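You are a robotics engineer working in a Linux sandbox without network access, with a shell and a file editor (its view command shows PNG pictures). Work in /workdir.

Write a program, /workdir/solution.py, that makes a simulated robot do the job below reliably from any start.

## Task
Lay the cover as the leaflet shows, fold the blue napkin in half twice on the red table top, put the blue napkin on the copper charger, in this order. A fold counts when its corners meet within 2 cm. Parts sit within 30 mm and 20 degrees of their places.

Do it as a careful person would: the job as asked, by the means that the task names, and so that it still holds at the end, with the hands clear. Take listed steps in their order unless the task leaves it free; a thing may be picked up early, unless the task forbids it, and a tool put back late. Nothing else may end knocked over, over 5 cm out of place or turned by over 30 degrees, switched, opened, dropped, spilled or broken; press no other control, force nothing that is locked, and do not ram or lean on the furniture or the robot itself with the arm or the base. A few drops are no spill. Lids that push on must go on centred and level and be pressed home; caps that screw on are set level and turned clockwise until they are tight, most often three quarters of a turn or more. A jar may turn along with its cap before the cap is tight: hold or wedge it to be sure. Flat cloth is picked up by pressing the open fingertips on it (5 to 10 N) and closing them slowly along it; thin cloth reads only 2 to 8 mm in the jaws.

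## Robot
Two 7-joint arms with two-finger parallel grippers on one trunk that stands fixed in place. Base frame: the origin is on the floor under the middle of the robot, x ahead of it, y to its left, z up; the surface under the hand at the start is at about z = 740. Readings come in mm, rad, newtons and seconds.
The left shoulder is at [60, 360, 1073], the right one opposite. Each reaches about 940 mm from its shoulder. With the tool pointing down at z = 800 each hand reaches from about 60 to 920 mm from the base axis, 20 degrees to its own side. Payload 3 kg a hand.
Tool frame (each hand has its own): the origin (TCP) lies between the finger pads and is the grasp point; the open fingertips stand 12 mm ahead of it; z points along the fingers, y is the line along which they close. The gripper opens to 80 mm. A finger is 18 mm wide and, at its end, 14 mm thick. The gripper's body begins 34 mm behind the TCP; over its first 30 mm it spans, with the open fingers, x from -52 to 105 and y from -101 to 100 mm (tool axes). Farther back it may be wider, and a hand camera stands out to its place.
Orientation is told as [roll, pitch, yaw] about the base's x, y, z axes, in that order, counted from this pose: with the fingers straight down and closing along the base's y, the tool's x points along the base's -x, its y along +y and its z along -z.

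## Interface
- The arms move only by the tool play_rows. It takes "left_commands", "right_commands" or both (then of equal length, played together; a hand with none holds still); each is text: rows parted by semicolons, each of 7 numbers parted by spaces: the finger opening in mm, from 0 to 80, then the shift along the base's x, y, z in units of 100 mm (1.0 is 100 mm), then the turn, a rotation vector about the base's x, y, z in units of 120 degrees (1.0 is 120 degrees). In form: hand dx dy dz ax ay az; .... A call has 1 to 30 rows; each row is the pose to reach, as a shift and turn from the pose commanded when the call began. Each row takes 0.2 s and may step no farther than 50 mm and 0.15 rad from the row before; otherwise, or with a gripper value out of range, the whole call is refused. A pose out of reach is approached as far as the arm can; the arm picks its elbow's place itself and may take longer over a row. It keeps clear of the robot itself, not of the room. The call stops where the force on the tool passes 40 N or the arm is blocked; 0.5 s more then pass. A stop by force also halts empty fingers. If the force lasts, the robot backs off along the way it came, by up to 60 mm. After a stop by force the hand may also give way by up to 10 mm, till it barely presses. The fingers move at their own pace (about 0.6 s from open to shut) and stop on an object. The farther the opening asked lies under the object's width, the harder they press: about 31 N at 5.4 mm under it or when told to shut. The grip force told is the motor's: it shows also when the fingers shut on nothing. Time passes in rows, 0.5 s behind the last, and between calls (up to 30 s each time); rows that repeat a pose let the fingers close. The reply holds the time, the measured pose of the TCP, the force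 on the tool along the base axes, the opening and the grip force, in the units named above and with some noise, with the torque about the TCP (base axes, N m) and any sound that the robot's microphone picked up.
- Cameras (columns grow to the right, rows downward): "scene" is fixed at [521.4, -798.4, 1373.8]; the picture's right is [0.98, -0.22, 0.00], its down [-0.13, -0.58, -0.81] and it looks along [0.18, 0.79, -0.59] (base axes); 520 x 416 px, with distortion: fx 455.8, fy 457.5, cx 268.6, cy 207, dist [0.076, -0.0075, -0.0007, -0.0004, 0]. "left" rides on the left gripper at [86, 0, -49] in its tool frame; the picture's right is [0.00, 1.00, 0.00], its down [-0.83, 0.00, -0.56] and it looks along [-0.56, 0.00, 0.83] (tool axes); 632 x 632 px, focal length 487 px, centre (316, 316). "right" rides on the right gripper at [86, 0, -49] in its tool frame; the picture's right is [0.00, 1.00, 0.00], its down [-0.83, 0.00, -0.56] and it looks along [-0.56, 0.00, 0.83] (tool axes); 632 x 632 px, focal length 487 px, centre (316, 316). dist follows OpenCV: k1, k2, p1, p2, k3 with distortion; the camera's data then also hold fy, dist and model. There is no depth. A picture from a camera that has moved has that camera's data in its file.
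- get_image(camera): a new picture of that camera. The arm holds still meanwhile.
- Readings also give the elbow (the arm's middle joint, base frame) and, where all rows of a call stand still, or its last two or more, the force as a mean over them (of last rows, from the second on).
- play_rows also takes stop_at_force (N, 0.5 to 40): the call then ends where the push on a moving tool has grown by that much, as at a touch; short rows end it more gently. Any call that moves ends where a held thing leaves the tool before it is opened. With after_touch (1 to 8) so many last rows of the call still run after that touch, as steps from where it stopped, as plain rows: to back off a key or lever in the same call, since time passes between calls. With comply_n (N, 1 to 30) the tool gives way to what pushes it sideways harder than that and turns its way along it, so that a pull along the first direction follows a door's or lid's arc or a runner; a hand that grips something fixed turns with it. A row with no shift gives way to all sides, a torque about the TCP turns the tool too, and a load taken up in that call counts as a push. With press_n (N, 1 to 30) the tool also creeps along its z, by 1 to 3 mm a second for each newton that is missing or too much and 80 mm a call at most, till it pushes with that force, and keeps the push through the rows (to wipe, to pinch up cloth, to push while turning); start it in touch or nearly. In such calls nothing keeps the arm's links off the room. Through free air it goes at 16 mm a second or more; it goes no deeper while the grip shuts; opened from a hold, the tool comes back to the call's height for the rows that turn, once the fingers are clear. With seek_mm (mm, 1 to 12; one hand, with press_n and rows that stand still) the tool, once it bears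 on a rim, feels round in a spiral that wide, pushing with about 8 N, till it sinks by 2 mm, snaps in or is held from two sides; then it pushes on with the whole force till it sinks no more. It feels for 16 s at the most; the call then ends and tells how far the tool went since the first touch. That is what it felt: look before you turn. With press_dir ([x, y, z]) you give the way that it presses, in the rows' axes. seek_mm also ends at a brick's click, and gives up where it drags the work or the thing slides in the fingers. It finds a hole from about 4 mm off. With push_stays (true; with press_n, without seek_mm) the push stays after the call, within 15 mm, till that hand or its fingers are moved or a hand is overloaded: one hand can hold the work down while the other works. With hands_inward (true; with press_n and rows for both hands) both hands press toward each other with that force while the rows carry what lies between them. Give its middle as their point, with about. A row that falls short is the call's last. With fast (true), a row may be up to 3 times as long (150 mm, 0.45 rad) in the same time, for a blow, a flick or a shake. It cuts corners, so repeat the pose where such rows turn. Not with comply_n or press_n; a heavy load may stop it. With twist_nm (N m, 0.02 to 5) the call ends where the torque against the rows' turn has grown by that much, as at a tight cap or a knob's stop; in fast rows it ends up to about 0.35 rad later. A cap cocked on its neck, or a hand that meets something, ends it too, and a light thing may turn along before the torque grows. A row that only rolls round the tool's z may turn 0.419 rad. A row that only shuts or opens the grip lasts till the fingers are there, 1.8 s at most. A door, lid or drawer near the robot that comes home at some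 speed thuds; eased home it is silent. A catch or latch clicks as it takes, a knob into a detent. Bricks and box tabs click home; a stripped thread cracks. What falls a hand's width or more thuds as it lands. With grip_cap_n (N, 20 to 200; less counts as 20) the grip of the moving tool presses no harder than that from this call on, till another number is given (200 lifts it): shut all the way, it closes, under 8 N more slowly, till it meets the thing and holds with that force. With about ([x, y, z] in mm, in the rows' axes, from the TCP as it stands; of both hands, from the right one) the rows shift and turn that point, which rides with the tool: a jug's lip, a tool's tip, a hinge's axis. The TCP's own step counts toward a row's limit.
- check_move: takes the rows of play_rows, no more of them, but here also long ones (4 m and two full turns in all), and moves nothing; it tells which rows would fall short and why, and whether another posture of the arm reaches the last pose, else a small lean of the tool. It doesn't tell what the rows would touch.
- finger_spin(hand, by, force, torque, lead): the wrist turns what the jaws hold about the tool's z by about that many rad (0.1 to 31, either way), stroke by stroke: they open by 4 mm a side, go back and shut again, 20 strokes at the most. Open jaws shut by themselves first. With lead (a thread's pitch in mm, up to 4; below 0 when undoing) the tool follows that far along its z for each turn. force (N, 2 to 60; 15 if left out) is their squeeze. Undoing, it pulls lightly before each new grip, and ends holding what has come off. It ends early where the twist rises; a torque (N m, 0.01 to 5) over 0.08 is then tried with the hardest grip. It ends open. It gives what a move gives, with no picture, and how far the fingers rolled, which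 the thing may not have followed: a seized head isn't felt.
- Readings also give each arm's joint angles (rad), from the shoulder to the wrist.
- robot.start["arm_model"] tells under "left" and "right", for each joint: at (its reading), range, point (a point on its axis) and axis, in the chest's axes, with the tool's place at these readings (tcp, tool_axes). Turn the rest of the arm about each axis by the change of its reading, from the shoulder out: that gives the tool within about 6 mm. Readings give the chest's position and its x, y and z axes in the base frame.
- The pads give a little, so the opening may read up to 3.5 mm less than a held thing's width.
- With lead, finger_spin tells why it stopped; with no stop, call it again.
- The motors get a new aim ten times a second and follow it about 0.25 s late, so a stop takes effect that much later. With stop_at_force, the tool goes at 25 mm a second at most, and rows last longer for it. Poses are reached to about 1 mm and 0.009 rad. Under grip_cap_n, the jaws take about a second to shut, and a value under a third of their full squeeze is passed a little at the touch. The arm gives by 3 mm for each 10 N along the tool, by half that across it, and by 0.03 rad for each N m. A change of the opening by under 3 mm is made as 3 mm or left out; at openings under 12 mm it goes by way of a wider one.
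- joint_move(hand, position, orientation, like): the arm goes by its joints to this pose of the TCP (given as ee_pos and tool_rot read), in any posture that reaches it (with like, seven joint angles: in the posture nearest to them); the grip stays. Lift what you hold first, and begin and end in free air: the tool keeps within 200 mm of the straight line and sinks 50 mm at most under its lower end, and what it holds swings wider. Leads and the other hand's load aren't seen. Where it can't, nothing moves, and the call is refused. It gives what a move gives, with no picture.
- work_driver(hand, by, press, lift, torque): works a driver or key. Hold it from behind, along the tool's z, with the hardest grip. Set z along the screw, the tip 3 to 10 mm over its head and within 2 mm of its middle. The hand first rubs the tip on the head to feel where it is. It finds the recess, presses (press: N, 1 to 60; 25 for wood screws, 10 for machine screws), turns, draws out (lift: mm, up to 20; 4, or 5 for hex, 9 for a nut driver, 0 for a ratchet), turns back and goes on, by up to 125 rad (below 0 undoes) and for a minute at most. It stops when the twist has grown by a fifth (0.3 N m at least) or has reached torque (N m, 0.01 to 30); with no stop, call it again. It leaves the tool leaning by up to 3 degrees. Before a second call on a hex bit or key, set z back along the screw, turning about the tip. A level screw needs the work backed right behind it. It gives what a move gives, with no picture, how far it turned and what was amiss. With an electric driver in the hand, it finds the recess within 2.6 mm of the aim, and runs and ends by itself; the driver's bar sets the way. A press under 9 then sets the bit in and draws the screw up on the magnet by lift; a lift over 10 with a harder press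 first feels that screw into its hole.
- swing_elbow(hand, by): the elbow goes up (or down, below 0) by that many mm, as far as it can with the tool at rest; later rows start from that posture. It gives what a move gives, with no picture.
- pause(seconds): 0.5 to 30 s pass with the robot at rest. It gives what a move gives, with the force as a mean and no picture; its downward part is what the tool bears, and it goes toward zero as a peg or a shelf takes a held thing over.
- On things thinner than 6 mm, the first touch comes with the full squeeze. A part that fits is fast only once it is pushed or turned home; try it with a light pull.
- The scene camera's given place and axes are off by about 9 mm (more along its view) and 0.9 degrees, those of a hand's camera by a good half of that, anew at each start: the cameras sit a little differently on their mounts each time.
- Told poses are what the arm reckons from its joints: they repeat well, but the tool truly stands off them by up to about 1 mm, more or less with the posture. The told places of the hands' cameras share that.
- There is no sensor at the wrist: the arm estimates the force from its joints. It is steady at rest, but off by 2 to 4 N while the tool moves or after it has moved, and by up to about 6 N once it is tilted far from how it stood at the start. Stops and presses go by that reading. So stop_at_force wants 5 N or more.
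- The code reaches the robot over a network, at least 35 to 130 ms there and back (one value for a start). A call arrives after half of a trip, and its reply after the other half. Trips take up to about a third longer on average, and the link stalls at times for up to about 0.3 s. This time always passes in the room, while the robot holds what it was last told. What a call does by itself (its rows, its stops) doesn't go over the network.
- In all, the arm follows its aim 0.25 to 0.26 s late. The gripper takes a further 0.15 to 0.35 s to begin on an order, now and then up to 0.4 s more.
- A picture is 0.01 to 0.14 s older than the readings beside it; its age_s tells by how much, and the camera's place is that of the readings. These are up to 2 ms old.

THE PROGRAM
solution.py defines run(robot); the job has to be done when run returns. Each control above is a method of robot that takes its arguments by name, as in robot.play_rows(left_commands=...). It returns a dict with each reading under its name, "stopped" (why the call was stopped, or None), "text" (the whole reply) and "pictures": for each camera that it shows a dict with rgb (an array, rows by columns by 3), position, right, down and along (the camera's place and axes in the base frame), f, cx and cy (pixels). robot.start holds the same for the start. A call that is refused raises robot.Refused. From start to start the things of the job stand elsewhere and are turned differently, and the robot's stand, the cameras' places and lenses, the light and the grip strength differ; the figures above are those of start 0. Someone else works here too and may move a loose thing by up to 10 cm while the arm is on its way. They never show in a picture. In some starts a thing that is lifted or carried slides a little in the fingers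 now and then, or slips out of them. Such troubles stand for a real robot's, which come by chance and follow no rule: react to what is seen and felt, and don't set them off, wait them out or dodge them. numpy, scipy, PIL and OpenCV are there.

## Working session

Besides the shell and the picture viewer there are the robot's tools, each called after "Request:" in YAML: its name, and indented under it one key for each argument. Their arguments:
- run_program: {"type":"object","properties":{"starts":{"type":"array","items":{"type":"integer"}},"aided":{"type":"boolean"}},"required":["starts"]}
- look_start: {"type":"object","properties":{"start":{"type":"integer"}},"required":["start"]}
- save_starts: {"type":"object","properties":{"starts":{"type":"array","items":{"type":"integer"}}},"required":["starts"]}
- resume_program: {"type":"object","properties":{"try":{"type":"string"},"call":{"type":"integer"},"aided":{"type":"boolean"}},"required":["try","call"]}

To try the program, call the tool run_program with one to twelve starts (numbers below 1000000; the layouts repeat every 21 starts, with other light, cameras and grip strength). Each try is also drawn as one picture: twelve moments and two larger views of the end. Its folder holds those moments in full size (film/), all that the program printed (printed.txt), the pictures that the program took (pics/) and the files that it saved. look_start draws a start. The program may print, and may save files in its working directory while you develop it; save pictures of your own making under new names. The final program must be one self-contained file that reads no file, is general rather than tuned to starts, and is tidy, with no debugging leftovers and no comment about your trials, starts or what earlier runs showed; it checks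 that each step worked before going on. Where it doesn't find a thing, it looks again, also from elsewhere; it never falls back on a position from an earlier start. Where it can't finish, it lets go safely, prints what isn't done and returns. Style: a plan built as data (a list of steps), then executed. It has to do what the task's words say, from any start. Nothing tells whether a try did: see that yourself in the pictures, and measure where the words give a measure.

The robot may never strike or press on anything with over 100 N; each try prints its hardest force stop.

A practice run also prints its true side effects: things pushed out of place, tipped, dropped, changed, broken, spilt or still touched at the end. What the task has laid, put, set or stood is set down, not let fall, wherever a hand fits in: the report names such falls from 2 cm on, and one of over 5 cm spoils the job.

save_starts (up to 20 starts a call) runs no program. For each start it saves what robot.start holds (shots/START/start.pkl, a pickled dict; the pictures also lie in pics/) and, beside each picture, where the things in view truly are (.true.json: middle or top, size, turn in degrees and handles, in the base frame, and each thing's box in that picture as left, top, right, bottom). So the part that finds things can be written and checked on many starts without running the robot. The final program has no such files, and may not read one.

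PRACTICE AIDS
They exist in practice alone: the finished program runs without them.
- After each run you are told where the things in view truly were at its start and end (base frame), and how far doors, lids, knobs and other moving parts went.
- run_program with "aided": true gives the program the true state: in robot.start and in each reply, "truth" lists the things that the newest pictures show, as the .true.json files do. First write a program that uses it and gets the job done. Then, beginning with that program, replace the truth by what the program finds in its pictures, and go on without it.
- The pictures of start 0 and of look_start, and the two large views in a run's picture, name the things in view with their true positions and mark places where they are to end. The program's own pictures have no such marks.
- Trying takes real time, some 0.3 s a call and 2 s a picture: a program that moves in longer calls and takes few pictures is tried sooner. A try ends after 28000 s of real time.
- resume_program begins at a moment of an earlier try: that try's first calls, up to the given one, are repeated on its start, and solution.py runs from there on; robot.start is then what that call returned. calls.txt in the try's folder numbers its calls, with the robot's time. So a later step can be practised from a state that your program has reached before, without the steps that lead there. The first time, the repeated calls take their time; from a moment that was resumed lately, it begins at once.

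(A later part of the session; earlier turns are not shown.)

```bash
cd /workdir && cat dev/p3_parts.py
```

```text
# ---------------------------------------------------------------- the parts of the cover

Spot = namedtuple("Spot", "xy yaw")
Part = namedtuple("Part", "height width grip_z symmetry outline")
# A mark is a colour that a part shows (weight above 0) or lacks (below 0) at points of its own frame.
Mark = namedtuple("Mark", "colour points weight")
Pattern = namedtuple("Pattern", "z marks least")

HANDLE = [(-90, 3), (-83, 6.5), (-68, 7), (-40, 5.5), (0, 3.5), (14, 3.2)]
FORK_PROFILE = np.array(HANDLE + [(23, 5), (35, 10.5), (48, 11), (90, 10)])
SPOON_PROFILE = np.array(HANDLE + [(31, 3.5), (36, 11), (46, 17), (60, 19.5), (74, 17), (84, 11), (89, 3)])
GLASS_TOP, GLASS_FOOT = (22.0, 808.0), (17.0, 740.0)       # radius, height


def both_sides(profile):
    return np.vstack([profile, profile[::-1] * [1, -1]])


def square(half):
    return half * np.array([[1.0, 1], [-1, 1], [-1, -1], [1, -1]])


PARTS = {
    "fork": Part(14, 7, 753.5, 360, both_sides(FORK_PROFILE)),
    "spoon": Part(15, 9, 753.5, 360, both_sides(SPOON_PROFILE)),
    "glass": Part(68, 42, 786.0, 0, circle((0, 0), 23, 16)),
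    "favour box": Part(42, 45, 764.0, 90, square(23)),
    "tea light": Part(30, 48, 758.0, 0, circle((0, 0), 24, 16)),
}


def patterns():
    grid = np.moveaxis(np.mgrid[-30:31:2, -30:31:2], 0, 2).reshape(-1, 2).astype(float)
    radius, lid, arms = np.hypot(*grid.T), np.abs(grid).max(axis=1) <= 20, np.abs(grid).min(axis=1)
    return {
        "glass": Pattern(804.0, [Mark("cobalt", grid[radius <= 17], 1.0)], 0.7),
        "favour box": Pattern(780.0, [Mark("bluish", grid[lid & (arms <= 2) & (radius > 9)], 0.6),
                                      Mark("pale", grid[lid & (arms >= 6)], 0.4)], 0.78),
        "tea light": Pattern(769.5, [Mark("white", grid[radius <= 20], 1.0),
                                     Mark("white", grid[(radius >= 24) & (radius <= 28)], -1.0)], 0.78),
    }


PATTERNS = patterns()


def colour(view, name):
    """How surely each pixel shows that colour, from 0 to 1."""
    def above(values, level, softness=0.04):
        return np.clip(0.5 + (values - level) / (2 * softness), 0, 1)

    green, blue = view.green, view.blue
    bright = above(view.light, 1.15 * np.median(view.light[~view.off_table()]), 8.0)
    return {
        "gold": lambda: above(green, -0.24) * above(-blue, 0.0, 0.02) * bright,
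        "pale": lambda: above(green, -0.32) * above(-blue, -0.02) * bright,
        "white": lambda: above(green, -0.11) * above(blue, -0.125, 0.02) * above(-blue, -0.05) * bright,
        "bluish": lambda: above(green, -0.12) * above(blue, 0.05),
        "cobalt": lambda: above(green, -0.1) * above(blue, 0.28),
    }[name]()


def placed(points, spot):
    """Points of a part's own frame, where they lie on the table."""
    return spot.xy + np.asarray(points) @ np.array([heading(spot.yaw), heading(spot.yaw + 90)])


def match_pattern(view, name):
    """The spot where the view shows most of a part's pattern, and how much of it."""
    pattern, symmetry = PATTERNS[name], PARTS[name].symmetry
    chart = Chart(view, pattern.z)
    layers = {m.colour: chart.draw(colour(view, m.colour)) * chart.seen for m in pattern.marks}
    coarse = {c: cv2.GaussianBlur(layer, (0, 0), 1.2)[::2, ::2] for c, layer in layers.items()}
    reach = int(max(np.linalg.norm(m.points, axis=1).max() for m in pattern.marks) / 2) + 2
    best = (-math.inf, None)
    for yaw in np.arange(0, max(symmetry, 1), 10):
        kernels = {c: np.zeros((2 * reach + 1,) * 2, np.float32) for c in layers}
        for mark in pattern.marks:
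            cells = np.rint(placed(mark.points / 2, Spot(reach, yaw))).astype(int)
            np.add.at(kernels[mark.colour], tuple(cells.T), mark.weight / len(cells))
        score = sum(cv2.filter2D(coarse[c], -1, kernels[c], borderType=cv2.BORDER_CONSTANT) for c in layers)
        cell = np.unravel_index(score.argmax(), score.shape)
        if score[cell] > best[0]:
            best = (score[cell], np.array([*(chart.origin + 2 * np.array(cell)), yaw]))

    def share(x, images):
        return sum(m.weight * chart.value(images[m.colour], placed(m.points, Spot(x[:2], x[2]))).mean()
                   for m in pattern.marks)

    smooth = {c: cv2.GaussianBlur(layer, (0, 0), 1.5) for c, layer in layers.items()}
    simplex = best[1] + np.vstack([np.zeros(3), 2.0 * np.eye(3)])
    x = optimize.minimize(lambda x: -share(x, smooth), best[1], method="Nelder-Mead",
                          options={"initial_simplex": simplex, "xatol": 0.1, "fatol": 1e-3}).x
    return Spot(x[:2], wrap(x[2], symmetry) if symmetry else 0.0), share(x, layers)


def fit_glass(view, near):
    """The middle of an upright glass whose outline fits the blue patch near that point, or None."""
    chart = Chart(view, GLASS_TOP[1], near - 110, near + 110)
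    body = morph(chart.mask((view.green > -0.27) & (view.blue > -0.07)), cv2.MORPH_OPEN, 5)
    outlines = [o for o in blobs(body, 800) if cv2.pointPolygonTest(o, (110, 110), False) > 0]
    if not outlines:
        return None
    points = chart.place(outlines[0])
    radii, heights = np.linspace(GLASS_TOP, GLASS_FOOT, 15).T
    shrink = (view.at[2] - GLASS_TOP[1]) / (view.at[2] - heights)

    def outside(centre):
        middles = view.at[:2] + (centre - view.at[:2]) * shrink[:, None]
        return (np.linalg.norm(points[:, None] - middles, axis=2) - radii * shrink).min(axis=1)

    away = heading(bearing(near - view.at[:2]))
    fits = [optimize.least_squares(outside, near + d * away, loss="cauchy", f_scale=1.5) for d in (0, 15, 30)]
    fit = min(fits, key=lambda f: f.cost)
    return Spot(fit.x, 0.0) if (np.abs(fit.fun) < 3).sum() > 80 else None


def find_cutlery(view, name):
    """The fork or the spoon: a slim golden patch, told apart by its widths from end to end."""
    chart = Chart(view, TABLE_Z + 7)
    gold = morph(chart.draw(colour(view, "gold")) > 0.5, cv2.MORPH_CLOSE, 5)
    bulky = morph(morph(gold, cv2.MORPH_OPEN, 45), cv2.MORPH_DILATE, 5)
    profile = FORK_PROFILE if name == "fork" else SPOON_PROFILE
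    for outline in blobs(gold & ~bulky & chart.seen, 1200):
        points = chart.place(outline)
        if not (chart.value(chart.seen, np.vstack([points + d for d in square(3)])) > 0.5).all():
            continue
        axis = np.linalg.svd(points - points.mean(axis=0), full_matrices=False)[2][0]
        along, across = points @ axis, points @ [-axis[1], axis[0]]
        if not 168 < np.ptp(along) < 194:
            continue
        slices = np.minimum((along - along.min()) / np.ptp(along) * 18, 17).astype(int)
        widths = np.array([np.ptp(across[slices == k]) for k in range(18)])
        middles = np.array([across[slices == k].min() for k in range(18)]) + widths / 2
        stations = np.linspace(-85, 85, 18)
        lean, offset = np.polyfit(stations, middles, 1)
        expected = 2 * np.interp(stations, *profile.T) + 1.5
        errors = [math.sqrt(np.mean((widths - expected[::way])[1:-1] ** 2)) for way in (1, -1)]
        if min(errors) > 4.0 or np.abs(middles - lean * stations - offset).max() > 9:
            continue
        xy = axis * (along.min() + along.max()) / 2 + np.array([-axis[1], axis[0]]) * offset
        return Spot(xy, wrap(bearing(axis) + math.degrees(lean) + 180 * int(np.argmin(errors))))
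    return None


def find_part(view, name):
    """Where the view shows a part, whole and the right way up, or None."""
    if name not in PATTERNS:
        return find_cutlery(view, name)
    spot, share = match_pattern(view, name)
    if share < PATTERNS[name].least:
        return None
    if name == "glass":
        spot = fit_glass(view, spot.xy)
    if spot is None:
        return None
    outline = with_z(placed(PARTS[name].outline, spot), PATTERNS[name].z)
    return spot if view.clear(view.project(outline)).all() else None


def still_there(view, name, spot):
    """Whether a close view, which may show only some of a part, shows it at that spot."""
    if name in PATTERNS:
        points, z = circle((0, 0), 13, 12), PATTERNS[name].z
    else:
        points, z = np.linspace((-80, 0), (80, 0), 33), TABLE_Z + 7
    sideways = np.linspace(-5, 5, 5)[:, None, None] * [0, 1]
    pixels = view.project(with_z(placed(points + sideways, spot), z))
    seen = view.clear(pixels).all(axis=0)
    covered = view.sample(view.off_table().astype(float), pixels).max(axis=0) > 0.5
    return seen.sum() < len(points) / 4 or covered[seen].mean() > 0.85


def cloth_mask(view):
    return (view.green > -0.06) & (view.green + view.blue > 0.08) & (view.blue > 0.0) & (view.blue < 0.33)
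```

```bash
cd /workdir && cat dev/p4_table.py dev/p5_cell.py
```

```text
# ---------------------------------------------------------------- room on the table

MAP_LOW, MAP_HIGH, CELL = np.array([250.0, -900.0]), np.array([1300.0, 900.0]), 2.5
LEAFLET_HEIGHT, LEAFLET_LEAN = 275.0, 25.0
Grasp = namedtuple("Grasp", "cost pose opening")
Transfer = namedtuple("Transfer", "cost hand pick place goal")
Pull = namedtuple("Pull", "cost hand start end")
PULL_OPENING = 50.0


def dense(outline):
    return np.vstack([np.linspace(a, b, 1 + int(length(b - a) / 8), endpoint=False)
                      for a, b in zip(outline, np.roll(outline, -1, axis=0))])


@functools.lru_cache(maxsize=None)
def gripper_points(opening):
    """Points on the undersides of the fingers and of the hand, in the tool's frame."""
    def slab(xs, ys, z):
        return [(x, y, z) for x in xs for y in ys]

    fingers = []
    for z, thick in ((TIP, 14), (-4, 16), (-20, 23)):
        for side in (-1, 1):
            fingers += slab((-9, 0, 9), side * (opening / 2 + np.linspace(0, thick, 3)), z)
    body = slab(np.linspace(-32, 32, 5), np.linspace(-101, 101, 13), -34)
    body += slab((-52,), np.linspace(-40, 40, 5), -38)
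    body += slab(np.linspace(45, 105, 5), (-20, 0, 20), -34) + slab((105,), (-20, 0, 20), -70)
    body += slab((-52, 35), np.linspace(-101, 101, 7), -100)
    for z in (-160, -260):
        body += [(x, y, z) for x, y in circle((0, 0), 60, 12)]
    return np.array(fingers, float), np.array(body, float)


def cells_of(xy):
    cells = np.rint((np.asarray(xy)[..., :2] - MAP_LOW) / CELL).astype(int)
    return np.clip(cells, 0, ((MAP_HIGH - MAP_LOW) / CELL).astype(int) - 1)


def grown(mask, margin):
    return morph(mask, cv2.MORPH_DILATE, 2 * round(margin / CELL) + 1)


class Table:
    """What the pictures have shown of the table: bare top, leaflet, napkin, charger and parts."""

    def __init__(self):
        size = ((MAP_HIGH - MAP_LOW) / CELL).astype(int)
        self.points = MAP_LOW + CELL * np.moveaxis(np.indices(size), 0, 2)
        self.seen, self.bare, self.cloth = (np.zeros(size, bool) for _ in range(3))
        self.charger = None
        self.spots = {}
        self.ahead = 0.0
        self.edge = None

    def note(self, view):
        pixels = view.project(with_z(self.points, TABLE_Z)).astype(np.float32)
        near = np.linalg.norm(self.points - view.at[:2], axis=2) < 1.6 * (view.at[2] - TABLE_Z)
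        seen = view.clear(pixels) & near

        def drawn(mask):
            return cv2.remap(mask.astype(np.uint8), pixels, None, cv2.INTER_NEAREST) > 0

        bare = morph(drawn(~view.off_table()) & seen, cv2.MORPH_OPEN, 3)
        self.cloth |= morph(drawn(cloth_mask(view)) & seen & ~self.bare, cv2.MORPH_OPEN, 9)
        self.cloth &= ~bare
        self.bare |= bare
        self.seen |= seen

    def find_edge(self):
        """The near edge of the top; the cover is laid square to it."""
        first = self.bare.argmax(axis=0)
        columns = np.arange(len(first))
        sure = self.bare.any(axis=0) & self.seen[first - 4, columns]
        points = self.points[first, columns][sure]
        points = points[(points[:, 0] < self.charger[0]) & (np.abs(points[:, 1] - self.charger[1]) < 400)]
        if len(points) < 60:
            return False
        fit = optimize.least_squares(lambda e: points[:, 0] - e[0] - e[1] * (points[:, 1] - self.charger[1]),
                                     [np.median(points[:, 0]), 0.0], loss="cauchy", f_scale=2.0)
        self.ahead = -math.degrees(math.atan(fit.x[1]))
        self.edge = fit.x[0] - self.charger[0]
        return True

    def from_charger(self, ahead, left):
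        return placed([ahead, left], Spot(self.charger, self.ahead))

    def on_top(self, xy, inset):
        """Whether points lie that far inside the part of the top that was seen."""
        top = np.zeros(self.bare.shape, np.uint8)
        cv2.fillConvexPoly(top, cv2.convexHull(cv2.findNonZero(morph(self.bare, cv2.MORPH_OPEN, 9).view(np.uint8))), 1)
        return CELL * ndimage.distance_transform_edt(top)[tuple(np.moveaxis(cells_of(xy), -1, 0))] >= inset

    def footprint(self, outline):
        mask = np.zeros(self.bare.shape, np.uint8)
        cv2.fillPoly(mask, [cells_of(outline)[:, ::-1].astype(np.int32)], 1)
        return mask > 0

    def fixtures(self, margin, cloth_height):
        """Heights above the top of the leaflet, the charger and the napkin."""
        behind = self.points[..., 0] > self.charger[0] + CHARGER_RADIUS + 40
        unknown = ~self.bare & behind
        for name, spot in self.spots.items():
            unknown &= ~grown(self.footprint(placed(PARTS[name].outline, spot)), 5)
        leaflet = grown(morph(unknown, cv2.MORPH_OPEN, 25), margin + 2)
        depth = CELL * np.cumsum(leaflet, axis=0)
        heights = np.minimum(depth / math.tan(math.radians(LEAFLET_LEAN)), LEAFLET_HEIGHT)
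        radius = np.linalg.norm(self.points - self.charger, axis=2)
        charger = np.interp(radius, [100 - margin, 112 - margin, 135 - margin, CHARGER_RADIUS + margin],
                            [5, 10, 15, 15], right=0)
        return np.maximum.reduce([heights, charger, cloth_height * grown(self.cloth, margin)])

    def with_parts(self, heights, spots, margin):
        for name, spot in spots.items():
            heights = np.maximum(heights, PARTS[name].height * grown(
                self.footprint(placed(PARTS[name].outline, spot)), margin))
        return heights

    def heights(self, margin, without=(), cloth_height=60.0):
        others = {n: s for n, s in self.spots.items() if n not in without}
        return self.with_parts(self.fixtures(margin, cloth_height), others, margin)


def headroom(heights, points):
    """How far the lowest of these points stays above what stands under it."""
    return float((points[:, 2] - TABLE_Z - heights[tuple(cells_of(points).T)]).min())


def carried(points, p):
    return p[:3] + points @ tool_axes(p).T


def hand_fits(heights, p, opening):
    fingers, body = gripper_points(opening)
    return headroom(heights, carried(fingers, p)) > -1.0 and headroom(heights, carried(body, p)) > 2.5


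def hand_points(opening):
    return np.vstack(gripper_points(opening))


def path_headroom(heights, points, poses):
    """The least headroom of points of the tool along a path through these poses."""
    steps = [np.linspace(a, b, 2 + int(max(length((b - a)[:3]) / 12, np.abs(b - a)[3:].max() / 5)))
             for a, b in zip(poses, poses[1:])]
    return min(headroom(heights, carried(points, p)) for p in np.vstack(steps))


class Planner:
    """Chooses how a part gets from where it is to its place."""

    MARGINS = ((12.0, 0.0), (7.0, 12.0), (3.0, 40.0))       # mm kept from other things, and its cost
    PITCHES = (0, -10, 10, -15, -20, 20, -25, -30, 30, 38, 45)

    def __init__(self, table):
        self.table = table
        self.fixtures = [table.fixtures(margin, cloth_height=35.0) for margin, _ in self.MARGINS]

    def maps(self, spots, name):
        others = {n: s for n, s in spots.items() if n != name}
        return [self.table.with_parts(fixed, others, margin) for fixed, (margin, _) in zip(self.fixtures, self.MARGINS)]

    def holds(self, name, picking):
        """Ways to hold a part: (how it sits in the fingers, turn of the hand on it, roll, cost)."""
        symmetry = PARTS[name].symmetry
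        for pitch in self.PITCHES:
            if symmetry == 0:
                yield from (((pitch, 0, 0), turn, 0, abs(pitch)) for turn in range(0, 360, 15))
                continue
            skews = (0, -15, 15, -28, 28) if picking else (0,)
            rolls = (0, -7, 7, -13, 13, -18, 18)[:1 if not picking else 3 if symmetry == 360 else 7]
            for along in (0, -18, 12) if symmetry == 360 else (0,):
                for turn in range(0, 360, 180 if symmetry == 360 else 90):
                    seat = (pitch, along, turn % symmetry)
                    cost = abs(pitch) + abs(along)
                    yield from ((seat, turn + skew, roll, cost + 2.5 * abs(roll) + 2 * abs(skew))
                                for skew in skews for roll in rolls)

    def grasps(self, name, spot, hand, maps, picking):
        """The cheapest feasible grasp for each way the part can sit in the fingers."""
        part, best = PARTS[name], {}
        if length(spot.xy - shoulder(hand)[:2]) > 910:
            return best
        rooms = [i for i, heights in enumerate(maps)
                 if picking or headroom(heights, with_z(placed(dense(part.outline), spot), TABLE_Z)) >= 0]
        for seat, turn, roll, cost in sorted(self.holds(name, picking), key=lambda hold: hold[3]) if rooms else ():
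            if seat in best and best[seat].cost < cost:
                continue
            p = unwound(hand, pose(placed([seat[1], 0], spot), part.grip_z, spot.yaw + turn, seat[0], roll))
            if not reachable(hand, raised(p, 3.0)):
                continue
            cost += 0.6 * max(0.0, stretch(hand, p) - 685) + 0.06 * abs(wrist_twist(hand, p) - 20)
            skew = abs(wrap(turn, 90)) if part.symmetry else 0
            span = part.width + (45 if part.symmetry == 90 else 18) * math.sin(math.radians(skew))
            for room in rooms:
                for slack, dear in ((26, 0), (14, 8)) if picking and not roll else ((14, 0),):
                    opening = min(80.0, span + slack)
                    q = raised(p, max(0.0, TABLE_Z + 1.2 - carried(gripper_points(opening)[0], p)[:, 2].min()))
                    total = cost + dear + self.MARGINS[room][1]
                    if (seat not in best or total < best[seat].cost) and hand_fits(maps[room], q, opening):
                        best[seat] = Grasp(total, q, opening)
        return best

    def picks(self, name, spots):
        maps = self.maps(spots, name)
        return {hand: self.grasps(name, spots[name], hand, maps, True) for hand in HANDS}

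    def direct(self, name, picks, goal, maps):
        """The cheapest single pick and place, or None."""
        options = []
        for hand in HANDS:
            places = self.grasps(name, goal, hand, maps, False) if picks[hand] else {}
            options += [Transfer(picks[hand][s].cost + places[s].cost + 40, hand, picks[hand][s], places[s], goal)
                        for s in places if s in picks[hand]]
        return min(options, key=lambda t: t.cost, default=None)

    def free_spots(self, name, maps, start, goal):
        """Roomy spots on the top, those least out of the way first."""
        grid = self.table.points[::8, ::8].reshape(-1, 2)
        grid = grid[self.table.on_top(grid, 55) & (grid[:, 0] < 880)]
        yaws = {0: (0,), 90: (start.yaw, goal.yaw), 360: goal.yaw + np.arange(-90, 61, 30)}
        spots = [Spot(xy, yaw) for xy in grid for yaw in yaws[PARTS[name].symmetry]
                 if length(xy - start.xy) > 40 and length(xy - goal.xy) > 60]
        outline = dense(PARTS[name].outline)
        spots = [s for s in spots if headroom(maps[0], with_z(placed(outline, s), TABLE_Z)) >= 0]
        inside = self.table.on_top(np.array([placed(outline, s) for s in spots]), 30).all(axis=1)
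        return sorted((s for s, ok in zip(spots, inside) if ok),
                      key=lambda s: length(s.xy - start.xy) + length(s.xy - goal.xy) + abs(s.xy[0] - 650))

    def by_way_of(self, name, spots, picks, goal, candidates, enough):
        """Pairs of transfers through the first few candidate spots that serve, the cheapest first."""
        maps, pairs = self.maps(spots, name), []
        for spot in candidates[:80]:
            first = self.direct(name, picks, spot, maps)
            second = first and self.direct(name, self.picks(name, {**spots, name: spot}), goal, maps)
            if second:
                pairs.append([first, second])
            if len(pairs) == enough:
                break
        return sorted(pairs, key=total_cost)

    def route(self, name, goal, spots):
        """One transfer, or two by way of a spot that both grasps can serve; None if there is no way."""
        maps, picks = self.maps(spots, name), self.picks(name, spots)
        givers = [hand for hand in HANDS if picks[hand]]
        takers = [hand for hand in HANDS if self.grasps(name, goal, hand, maps, False)]
        if not givers or not takers:
            return self.pull(name, spots, maps) if takers and PARTS[name].symmetry == 360 else None
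        single = self.direct(name, picks, goal, maps)
        options = [[single]] if single else []
        if single is None or single.cost > 120:
            between = [s for s in self.free_spots(name, maps, spots[name], goal)
                       if all(min(length(s.xy - shoulder(h)[:2]) for h in hands) < 785 for hands in (givers, takers))]
            options += self.by_way_of(name, spots, picks, goal, between, 6)
        return min(options, key=total_cost, default=None)

    def pull(self, name, spots, maps):
        """Cutlery beyond the reach of a level grasp is drawn nearer with two fingertips."""
        spot, outline = spots[name], dense(PARTS[name].outline)
        hand = min(HANDS, key=lambda h: length(spot.xy - shoulder(h)[:2]))
        inward = max((spot.yaw + 90, spot.yaw - 90), key=lambda a: heading(a) @ (shoulder(hand)[:2] - spot.xy))
        for distance, pitch, skew in itertools.product((85, 70, 55, 40, 25), (20, 30, 38, 45), (0, -12, 12)):
            line = [Spot(spot.xy + d * heading(inward), spot.yaw) for d in np.linspace(0, distance, 6)]
            start, end = (unwound(hand, pose(spot.xy + d * heading(inward), TABLE_Z, inward + skew, pitch))
                          for d in (-30, distance - 8))
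            lift = TABLE_Z + 1.5 - carried(gripper_points(PULL_OPENING)[0], start)[:, 2].min()
            start, end = raised(start, lift), raised(end, lift)
            if (all(reachable(hand, p) and hand_fits(maps[1], p, PULL_OPENING) for p in np.linspace(start, end, 6))
                    and all(headroom(maps[2], with_z(placed(outline, s), TABLE_Z)) >= 0 for s in line[1:])
                    and any(self.picks(name, {**spots, name: line[-1]}).values())):
                return [Pull(200.0, hand, start, end)]
        return None

    def next_move(self, name, goals, later):
        """(part, transfer) that brings this part nearer its place. Parts that come later go aside
        first where they are in its way, or where it would shut them in."""
        spots = self.table.spots
        later = [n for n in later if n in spots]
        legs = self.route(name, goals[name], spots)
        if legs:
            for other in later:
                if not any(self.picks(other, {**spots, name: goals[name]}).values()):
                    transfer = self.set_aside(other, goals)
                    if transfer:
                        return other, transfer
            return name, legs[0]
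        for away in [(n,) for n in later] + list(itertools.combinations(later, 2)):
            if self.route(name, goals[name], {n: s for n, s in spots.items() if n not in away}):
                for other in away:
                    transfer = self.set_aside(other, goals)
                    if transfer:
                        return other, transfer
        raise Trouble("no way to bring the %s to its place" % name)

    def set_aside(self, name, goals):
        """A transfer to a spot clear of the other parts and of their places, or None."""
        spots = self.table.spots
        maps, picks = self.maps(spots, name), self.picks(name, spots)
        givers = [hand for hand in HANDS if picks[hand]]
        gap = 135 if PARTS[name].height > 45 else 60
        wanted = np.vstack([placed(dense(PARTS[n].outline), s)
                            for n, s in [*goals.items(), *spots.items()] if n != name])
        clear = [s for s in (self.free_spots(name, maps, spots[name], goals[name]) if givers else ())
                 if np.linalg.norm(wanted - s.xy, axis=1).min() > gap
                 and min(length(s.xy - shoulder(hand)[:2]) for hand in givers) < 790]
        transfers = (self.direct(name, picks, spot, maps) for spot in clear[:80])
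        return min(itertools.islice(filter(None, transfers), 6), key=lambda t: t.cost, default=None)


def total_cost(transfers):
    return sum(transfer.cost for transfer in transfers)


# ---------------------------------------------------------------- looking and getting about

TRAVEL_Z = 880.0
REST = {hand: pose((430, 430 * SIDE[hand]), 1050) for hand in HANDS}
# Views of the charger: distance, yaw against the arm's direction, offset of the point looked at.
RIM_VIEWS = ((380, 35, 0), (470, 0, 0), (200, 0, 130), (380, -30, 0), (340, -70, 0), (220, -60, 130))
# Points to look at, ahead of and left of the charger.
OVERVIEW = ((110, 500), (110, 260), (130, 20), (130, -220))
SEARCH = [(ahead, left) for ahead in (220, 60, -100) for left in range(-360, 760, 180)]


class Workplace:
    """The arms, their cameras and what they have shown of the table."""

    def __init__(self, robot):
        self.arms, self.table = Arms(robot), Table()
        self.mounts = {hand: NO_MOUNT_ERROR for hand in HANDS}

    def view(self, hand):
        return View(self.arms.picture(hand), self.mounts[hand])

    def go(self, hand, *poses, **options):
        stopped = self.arms.move(hand, *poses, **options)
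        if stopped:
            raise Trouble("the %s hand did not get there (%s)" % (hand, stopped))

    def way_to(self, hand, p):
        """Poses that take the empty hand to p over everything on the table."""
        here, p = self.arms.aim[hand], unwound(hand, p)
        ends = [at_height(q, max(q[2], TRAVEL_Z)) for q in (here, p)]
        if self.table.edge is not None:
            heights, points = self.table.heights(8.0), hand_points(80.0)
            if path_headroom(heights, points, drawn_in(hand, ends)) < 10:
                inside = [q - [max(0.0, q[0] - self.table.charger[0] - 30), 0, -40, 0, 0, 0] for q in ends]
                ends = [ends[0], *inside, ends[1]]
        return drawn_in(hand, [here, *ends, p])[1:] or [p]

    def travel(self, hand, p, opening=80.0):
        self.rest(OTHER[hand])
        self.go(hand, *self.way_to(hand, p), opening=opening)

    def rest(self, *hands):
        for hand in hands:
            if not self.arms.arrived(hand, REST[hand], 10.0):
                self.go(hand, *self.way_to(hand, REST[hand]))

    def vantage(self, hand, target, distance, yaw, pitches):
        """A safe pose within reach from which the hand's camera looks at the target, or None."""
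        heights = None if self.table.edge is None else self.table.heights(15.0)
        for pitch in pitches:
            p = unwound(hand, viewpoint(target, distance, yaw, pitch))
            room = math.inf if heights is None else headroom(heights, carried(hand_points(80.0), p))
            if stretch(hand, p) < ARM_REACH - 8 and reachable(hand, p) and room > 20 and p[2] > TABLE_Z + 90:
                return p
        return None

    def look_at(self, xy, distance, hand=None, swing=0.0, pitches=(15, 0, -12, -22)):
        """A view of that point of the table, by the nearer hand unless one is named."""
        for h in [hand] if hand else sorted(HANDS, key=lambda h: length(xy - shoulder(h)[:2])):
            yaw = swing + 0.6 * bearing(xy - shoulder(h)[:2])
            p = self.vantage(h, with_z(xy, TABLE_Z), distance, yaw, pitches)
            if p is not None:
                self.travel(h, p)
                return self.view(h)
        return None

    def take_stock(self, view):
        """Enters all that a view shows; returns the names of the parts found in it."""
        self.table.note(view)
        found = set()
        for name in PARTS:
            spot = find_part(view, name)
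            if spot is not None:
                self.table.spots[name] = spot
                found.add(name)
            elif name in self.table.spots and not still_there(view, name, self.table.spots[name]):
                del self.table.spots[name]
        return found

    def find_charger(self):
        searches = [lambda h=h: self.view(h) for h in HANDS[::-1]]
        searches += [lambda y=y: self.look_at(np.array([650.0, y]), 480) for y in (-150, 150, -400, 400)]
        for search in searches:
            view = search()
            found = view and find_charger(view)
            if found:
                return found[0]
        raise Trouble("the charger is not to be seen")

    def calibrate(self, hand, centre):
        """Finds how this hand's camera sits on its mount; returns the charger's middle and the views."""
        outward, views = bearing(centre - shoulder(hand)[:2]), []
        for distance, swing, offset in RIM_VIEWS:
            yaw = outward + SIDE[hand] * swing
            p = self.vantage(hand, with_z(centre - offset * heading(yaw), CHARGER_RIM_Z), distance, yaw,
                             (15, 0, -12, -22) if distance > 400 else (0, -12, -22))
            if p is not None:
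                self.travel(hand, p)
                views.append(self.view(hand))
                found = None if offset else find_charger(views[-1])
                centre = found[0] if found else centre
        for _ in range(2):
            sightings = [(view, rim_pixels(view, centre)) for view in views]
            sightings = [(view, rim) for view, rim in sightings if len(rim) >= 25]
            if len(sightings) < 3:
                raise Trouble("too few views of the charger's rim")
            mount, centre, misfit = fit_mount(sightings, centre)
            views = [view.remount(mount) for view in views]
        if misfit > 1.5:
            raise Trouble("the views of the charger's rim disagree")
        self.mounts[hand] = mount
        return centre, views

    def survey(self):
        centre, centres = self.find_charger(), []
        for hand in HANDS[::-1]:
            centre, views = self.calibrate(hand, centre)
            centres.append(centre)
            for view in views:
                self.table.note(view)
        self.table.charger = np.mean(centres, axis=0)
        for point in OVERVIEW:
            view = self.look_at(self.table.from_charger(*point), 480)
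            if view:
                self.take_stock(view)
        if not self.table.find_edge():
            raise Trouble("the table's edge is not to be seen")
        for name in PARTS:
            if name not in self.table.spots:
                self.search(name, self.hint())

    def search(self, name, near):
        """Looks the table over for a part, beginning near that point."""
        points = sorted((self.table.from_charger(*point) for point in SEARCH), key=lambda xy: length(xy - near))
        for xy in [near] + points:
            view = self.look_at(xy, 380)
            if view and name in self.take_stock(view):
                return
        raise Trouble("the %s is not to be seen" % name)

    def hint(self):
        """The middle of a small patch of the top that is neither bare nor accounted for."""
        table = self.table
        odd = table.seen & ~table.bare & (table.heights(10.0) <= 0) & table.on_top(table.points, 20)
        labels, count = ndimage.label(morph(odd, cv2.MORPH_OPEN, 5))
        if count == 0:
            return table.charger
        return table.points[labels == np.argmax(np.bincount(labels.ravel())[1:]) + 1].mean(axis=0)
```

```bash
cd /workdir && cat dev/p6_cover.py dev/p7_cloth.py dev/h.py dev/e10.py dev/e7.py
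```

```text
# ---------------------------------------------------------------- laying the cover

# The leaflet's steps in their order: each part's place ahead of and left of the charger's middle.
COVER = {"fork": (-20, 184), "spoon": (-20, -189), "glass": (149, -140),
         "favour box": (159, 129), "tea light": (194, 0)}
PLACE_WITHIN, TURN_WITHIN = 11.0, 7.0
HOVER = 65.0


class Cover:
    """Brings the loose parts to their places round the charger."""

    def __init__(self, place):
        self.place, self.arms, self.table = place, place.arms, place.table

    def goals(self):
        return {name: Spot(self.table.from_charger(*at), self.table.ahead) for name, at in COVER.items()}

    def in_place(self, name, slack=1.0):
        spot, goal, symmetry = self.table.spots[name], self.goals()[name], PARTS[name].symmetry
        turn = abs(wrap(spot.yaw - goal.yaw, symmetry)) if symmetry else 0.0
        return length(spot.xy - goal.xy) <= slack * PLACE_WITHIN and turn <= slack * TURN_WITHIN

    def inspect(self, name, hand=None, near=None):
        """Looks closely at a part, and for it if it is not where it was."""
        near = self.table.spots[name].xy if near is None and name in self.table.spots else near
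        if near is None:
            near = self.place.hint()
        for distance, swing in ((310, 0), (350, 50), (350, -50)):
            view = self.place.look_at(near, distance, hand, swing, pitches=(10, 0, 20, -12, -22))
            if view and name in self.place.take_stock(view):
                if length(self.table.spots[name].xy - near) < 40:
                    return
                near = self.table.spots[name].xy
        self.place.search(name, near)

    def lay(self, name):
        later = list(COVER)[list(COVER).index(name) + 1:]
        for missing in [n for n in COVER if n not in self.table.spots and (n == name or n in later)]:
            self.inspect(missing)
        looked, moves = None, 0
        for _ in range(30):
            if name not in self.table.spots:
                self.inspect(name)
            if self.in_place(name, slack=1.0 if moves < 5 else 2.0):
                return
            mover, transfer = Planner(self.table).next_move(name, self.goals(), later)
            near = self.table.spots[mover].xy
            if looked == (mover, transfer.hand):
                moves += 1
                near = (self.pull if isinstance(transfer, Pull) else self.transfer)(mover, transfer)
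            self.inspect(mover, transfer.hand, near)
            looked = mover, transfer.hand
        raise Trouble("the %s does not stay in its place" % name)

    def pull(self, name, pull):
        """Draws cutlery nearer; returns where it is to be looked for afterwards."""
        hand, start = pull.hand, self.table.spots[name]
        self.place.travel(hand, raised(pull.start, HOVER), PULL_OPENING)
        if not still_there(self.place.view(hand), name, start):
            return start.xy
        self.arms.move(hand, pull.start, step=5.0, stop_at_force=7.0)
        if self.arms.measured(hand)[2] < pull.start[2] + 3.0:
            self.arms.move(hand, at_height(pull.end, self.arms.aim[hand][2]), step=5.0, stop_at_force=20.0)
        self.arms.move(hand, raised(self.arms.aim[hand], HOVER), step=25.0)
        return self.arms.aim[hand][:2]

    def transfer(self, name, transfer):
        """One pick and place; returns where the part is to be looked for afterwards."""
        hand, start = transfer.hand, self.table.spots[name]
        way = self.carrying_way(name, transfer)
        self.place.travel(hand, raised(transfer.pick.pose, HOVER), transfer.pick.opening)
        if not still_there(self.place.view(hand), name, start):
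            return start.xy
        try:
            self.pick(hand, name, transfer.pick.pose)
            self.place.go(hand, way[0], step=20.0)
            self.check_hold(hand, name)
            self.place.go(hand, *way[1:])
            self.check_hold(hand, name)
            self.set_down(hand, transfer.place.pose)
            self.table.spots[name] = transfer.goal
        except Trouble as trouble:
            print("moving the %s: %s" % (name, trouble))
            if self.holds(hand, name):
                self.set_down(hand, at_height(self.arms.aim[hand], transfer.place.pose[2]))
        self.arms.grip(hand, min(80.0, max(transfer.place.opening, self.arms.width(hand))))
        here = self.arms.aim[hand]
        self.arms.move(hand, at_height(here, max(here[2], PARTS[name].grip_z + HOVER)), step=25.0)
        return here[:2]

    def holds(self, hand, name):
        return self.arms.opening[hand] == 0 and self.arms.width(hand) > 0.4 * PARTS[name].width

    def check_hold(self, hand, name):
        if not self.holds(hand, name):
            raise Trouble("it is not in the fingers")

    def pick(self, hand, name, p):
        self.arms.move(hand, p, step=5.0, stop_at_force=7.0)
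        if self.arms.measured(hand)[2] > p[2] + 3.0:
            raise Trouble("the fingers met something on the way down")
        self.arms.grip(hand, 0.0)
        self.check_hold(hand, name)

    def set_down(self, hand, p):
        """Lowers the held part till the table takes it."""
        for force in (6.0, 9.0):
            self.arms.move(hand, raised(p, -2.0), step=5.0, stop_at_force=force)
            if self.arms.measured(hand)[2] < p[2] + 3.0:
                return

    def carrying_way(self, name, transfer):
        """The lowest path on which the hand and its load clear everything."""
        hand, pick, place = transfer.hand, transfer.pick.pose, transfer.place.pose
        foot = with_z(placed(dense(PARTS[name].outline), self.table.spots[name]), TABLE_Z)
        load = (foot - pick[:3]) @ tool_axes(pick)
        points = np.vstack([hand_points(PARTS[name].width), load])
        heights = self.table.heights(8.0, without=(name,), cloth_height=55.0)
        for lift in (28, 42, 56, 70, 85, 110, 150):
            ends = raised(pick, lift), raised(place, lift)
            middle = (ends[0] + ends[1]) / 2
            for back in (0, 40, -40, 90):
                way = drawn_in(hand, [ends[0], middle - [back, 0, 0, 0, 0, 0], ends[1]])
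                if self.table.on_top(middle[:2] - [back, 0], 50) and path_headroom(heights, points, way) > 10:
                    return way
        return drawn_in(hand, [raised(pick, 120), raised(place, 120)])


# ---------------------------------------------------------------- seeing the napkin

Corner = namedtuple("Corner", "xy inward angle legs shading")
CLOTH_Z = TABLE_Z + 2.0


class Shape:
    """The napkin's outline on the table as one view shows it."""

    def __init__(self, view, z=CLOTH_Z):
        self.chart = chart = Chart(view, z)
        self.mask = morph(morph(chart.mask(cloth_mask(view)), cv2.MORPH_CLOSE, 5), cv2.MORPH_OPEN, 3)
        outlines = blobs(self.mask, 400)
        if not outlines:
            raise Trouble("the napkin is not to be seen")
        self.area = cv2.contourArea(outlines[0])
        points = ndimage.gaussian_filter1d(chart.place(outlines[0]), 1.0, axis=0, mode="wrap")
        closed = np.vstack([points, points[:1]])
        run = np.concatenate([[0], np.cumsum(np.linalg.norm(np.diff(closed, axis=0), axis=1))])
        self.outline = np.stack([np.interp(np.arange(0, run[-1], 1.0), run, c) for c in closed.T], axis=1)
        self.real = chart.value(morph(chart.seen, cv2.MORPH_ERODE, 9), self.outline) > 0.5
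        self.whole = bool(self.real.all())

    def stretch_of(self, start, way, count):
        return self.outline[(start + way * np.arange(4, count)) % len(self.outline)]

    def leg(self, start, way):
        """The straight run of the outline that leaves a point: its length, a point on it, its direction."""
        best = None
        for count in (16, 22, 30, 40, 55, 75):
            if not self.real[(start + way * np.arange(count)) % len(self.outline)].all():
                break
            points = self.stretch_of(start, way, count)
            middle = points.mean(axis=0)
            along, across = np.linalg.svd(points - middle, full_matrices=False)[2]
            if np.abs((points - middle) @ across).max() > 1.3:
                break
            best = count, middle, along * np.sign(along @ (points[-1] - points[0]))
        return best

    def corners(self):
        """Points where two straight runs of the outline meet at roughly a right angle."""
        ahead, behind = (np.roll(self.outline, k, axis=0) - self.outline for k in (-14, 14))
        sharp = (ahead * behind).sum(axis=1) / np.linalg.norm(ahead, axis=1) / np.linalg.norm(behind, axis=1)
        peaks = (sharp == ndimage.maximum_filter1d(sharp, 21, mode="wrap")) & (sharp > -0.62)
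        light, found = np.log(self.chart.draw(self.chart.view.light) + 4), []
        for i in np.flatnonzero(peaks):
            legs = [self.leg(i, way) for way in (1, -1)]
            if not all(legs):
                continue
            (_, a, u), (_, b, v) = legs
            angle = abs(wrap(bearing(u) - bearing(v)))
            if not 40 < angle < 130:
                continue
            xy = a + u * np.linalg.solve(np.stack([u, -v], axis=1), b - a)[0]
            inside = np.array([xy + s * u + t * v for s in range(4, 30, 2) for t in range(4, 34 - s, 2)])
            if length(xy - self.outline[i]) < 6 and self.chart.value(self.mask, inside).mean() > 0.9:
                found.append(Corner(xy, bearing(u + v), angle, sorted(leg[0] for leg in legs),
                                    float(self.chart.value(light, inside).std())))
        return found


import pickle
np.set_printoptions(precision=1, suppress=True, linewidth=200)
LAID = {'-170': '015_start13', '-70': '015_start15', '-270': '015_start17'}
def resumed(robot, run):
    w = Workplace(robot)
    d, w.mounts = pickle.load(open('/workdir/runs/%s/laid.pkl' % run, 'rb'))
    vars(w.table).update(d); w.table.spots = {n: Spot(*s) for n, s in w.table.spots.items()}
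    play = w.arms.play
    def spy(paths, openings=None, **o):
        s = play(paths, openings, **o)
        if s and 'stop_at_force' not in o:
            print('   STOP', s, [l for l in w.arms.reply['text'].split('\n') if 'reach' in l or 'clear' in l or 'short' in l], {h: (w.arms.measured(h).round().tolist(), p[-1].round().tolist()) for h, p in paths.items()})
        return s
    w.arms.play = spy
    return w
def cs_of(w, h, xy, yaw, dist=230, pitch=10):
    w.go(h, *w.way_to(h, viewpoint([*xy[:2], 742], dist, yaw, pitch)), opening=80)
    cs = Shape(w.view(h)).corners()
    print('    corners', [(q.xy.round().astype(int).tolist(), int(q.inward), int(q.angle), q.legs, round(q.shading, 2)) for q in cs])
    return cs
def nap(w, tag='', cams=('scene', 'left', 'right')):
    for cam in cams:
        for t in w.arms.robot.get_image(camera=cam).get('truth', []):
            if t['name'] == 'blue napkin':
                c = np.array(t['own_corners'])
                print('%.0f' % w.arms.reply['clock'], tag, c.astype(int).tolist(), 'open', t['lies_open'], 'top', t['top_z'], 'sides', [int(length(c[i] - c[i - 1])) for i in range(4)], 'diag', [int(length(c[i] - c[i - 2])) for i in range(2)], flush=True)
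                return c
    print(tag, 'not in view')
def st(w, tag=''):
    print('   ', tag, [(h[0], w.arms.measured(h).round().astype(int).tolist(), w.arms.width(h), w.arms.force(h).tolist()) for h in HANDS if w.arms.measured(h)[2] < 1040 or w.arms.width(h) < 10], w.arms.reply['stopped'] or '', flush=True)
def pinch(w, h, xy, yaw, pitch=0, opening=40, force=7, z=757, go=True, pics=False, pace=10):
    g = w.arms
    p = unwound(h, pose(xy, z, yaw, pitch))
    if go: w.go(h, *w.way_to(h, raised(p, 45)), opening=opening)
    g.move(h, p, step=25)
    g.grip(h, opening, rows=4, press_n=force)
    if pics: g.picture(h)
    os_ = [*np.arange(opening - pace, 10, -pace), 0]
    g.play({h: [g.aim[h]] * len(os_)}, {h: os_}, press_n=force)
    if pics: g.picture(h)
    st(w, 'pinched')
def both(w, *goals, step=30.0, **kw):
    s = w.arms.play(w.arms.paths(*({'left': l, 'right': r} for l, r in goals), step=step), **kw)
    if s: print('   STOP', s)
    return s
def drag(w, h, xy, yaw, *to, force=6, step=15, opening=0):
    g = w.arms
    p = unwound(h, pose(xy, 756, yaw))
    w.go(h, *w.way_to(h, raised(p, 45)), opening=opening)
    g.move(h, p, step=25)
    g.grip(h, opening, rows=3, press_n=force)
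    g.move(h, *[pose(t[:2], g.aim[h][2], t[2] if len(t) > 2 else yaw) for t in to], step=step, press_n=force)
    st(w, 'dragged')
    g.move(h, raised(g.aim[h], 40))
def own(w, h, i):
    for cam in (h, 'scene', OTHER[h]):
        for t in w.arms.robot.get_image(camera=cam)['truth']:
            if t['name'] == 'blue napkin': return np.array(t['own_corners'][i])
def hem(w, h, i, inward, along):
    g = w.arms
    for k, (opening, a, b) in enumerate([(30, 24, 14), (40, 30, 20), (30, 24, 18), (36, 28, 14), (40, 30, 20)]):
        c = own(w, h, i)
        cs = [q for q in cs_of(w, h, c, inward + 30 * along) if length(q.xy - c[:2]) < 15]
        xy, inward = (cs[0].xy, cs[0].inward) if cs else (c[:2], inward)
        edge, side = inward + 45 * along, inward - 45 * along
        pinch(w, h, xy + a * heading(side) + b * heading(edge), edge, opening=opening, pics=True)
        p = g.aim[h]
        g.move(h, raised(p, 45)); c = own(w, h, i)
        print('   hem', h, k, g.width(h), (c - g.measured(h)[:3]).round(), flush=True)
        if c[2] > 757 and g.width(h) > 1.3: return True
        g.move(h, raised(p, 5)); g.grip(h, 40); g.move(h, raised(p, 50))
def pinch2(w, pl, pr, opening=40, force=7, pace=10):
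    g = w.arms
    g.play(g.paths({'left': raised(pl, 50), 'right': raised(pr, 50)}), {h: opening for h in HANDS})
    both(w, (pl, pr), step=25)
    g.play({h: [g.aim[h]] * 4 for h in HANDS}, press_n=force)
    os_ = [*np.arange(opening - pace, 10, -pace), 0]
    g.play({h: [g.aim[h]] * len(os_) for h in HANDS}, {h: os_ for h in HANDS}, press_n=force)
    st(w, 'pinched')
def pics(w):
    w.arms.picture('left'); w.arms.picture('right')
def pair(c, phi, gap, z, pitch=0, roll=0):
    e = heading(phi) * gap / 2; c = np.asarray(c, float)
    return pose(c + e, z, phi + 180, pitch, roll), pose(c - e, z, phi, pitch, -roll)
def opened(w, o=20, rows=2):
    w.arms.play({h: [w.arms.aim[h]] * rows for h in HANDS}, {h: o for h in HANDS})
def up(w, dz, step=12):
    both(w, [raised(w.arms.aim[h], dz) for h in HANDS], step=step)


def run(robot):
    w = resumed(robot, '015_start13'); g = w.arms
    g.opening = {h: 0.0 for h in HANDS}
    both(w, pair((760, 262), 90, 296, 820, 0, 25), pair((775, 262), 90, 296, 790, 0, 25), step=10)
    opened(w); both(w, pair((760, 262), 90, 296, 830, 0, 25), step=12); c = nap(w, 'flat')
    B, D = c[1][:2], c[3][:2]; m = (B + D) / 2; phi = bearing(B - D); gap = length(B - D) - 30
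    g.play(g.paths(dict(zip(HANDS, pair(m, phi, gap, 800)))), {h: 0 for h in HANDS})
    both(w, pair(m, phi, gap, 758), step=20)
    g.play({h: [g.aim[h]] * 4 for h in HANDS}, press_n=8); nap(w, 'pressed')
    z = g.aim['left'][2]
    both(w, pair(m, phi, gap + 30, z), step=3, press_n=8); st(w); nap(w, 'pulled')
    up(w, 50); c = nap(w, 'free')
    ml, mr = (c[0] + c[1])[:2] / 2, (c[2] + c[3])[:2] / 2
    m, phi, gap = (ml + mr) / 2, bearing(ml - mr), length(ml - mr) - 32
    pinch2(w, *pair(m, phi, gap, 757))
    both(w, pair(m, phi, gap, 800), pair(m, phi, gap, 935), step=20); nap(w, 'hang')
    both(w, *[pair((640, 265), a, gap, 935) for a in (70, 50, 30, 12)], step=30)
    both(w, pair((640, 265), 12, gap, 920), pair((640, 205), 8, gap, 880), pair((640, 115), 5, gap, 790), pair((640, 85), 5, gap, 768), pair((640, 75), 5, gap, 762), step=15)
    opened(w); up(w, 70); c = nap(w, 'fold 1')


def run(robot):
    w = Workplace(robot)
    w.survey()
    c = Cover(w)
    play = w.arms.play
    def spy(paths, openings=None, **o):
        s = play(paths, openings, **o)
        if s and not ('stop_at_force' in o): print('   STOP', w.arms.reply['clock'], s, [(h, w.arms.measured(h).round().tolist(), w.arms.width(h)) for h in paths])
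        return s
    w.arms.play = spy
    tr = c.transfer
    def spy2(name, t):
        a = w.table.spots[name]
        r = tr(name, t)
        print('%.0f %s %s c%d %s->%s' % (w.arms.reply['clock'], name, t.hand, t.cost, np.round([*a.xy, a.yaw]).astype(int).tolist(), np.round([*t.goal.xy, t.goal.yaw]).astype(int).tolist()), flush=True)
        return r
    c.transfer = spy2
    pl = c.pull
    def spy3(name, t):
        print('%.0f pull' % w.arms.reply['clock'], name, w.table.spots[name], t.start.round(), t.end.round()); return pl(name, t)
    c.pull = spy3
    for n in COVER:
        try: c.lay(n)
        except Trouble as e: print('NOT DONE', n, e)
    w.rest(*HANDS)
    robot.get_image(camera='scene')
    import pickle
    pickle.dump((vars(w.table) | {'spots': {n: tuple(s) for n, s in w.table.spots.items()}}, w.mounts), open('laid.pkl', 'wb'))
```

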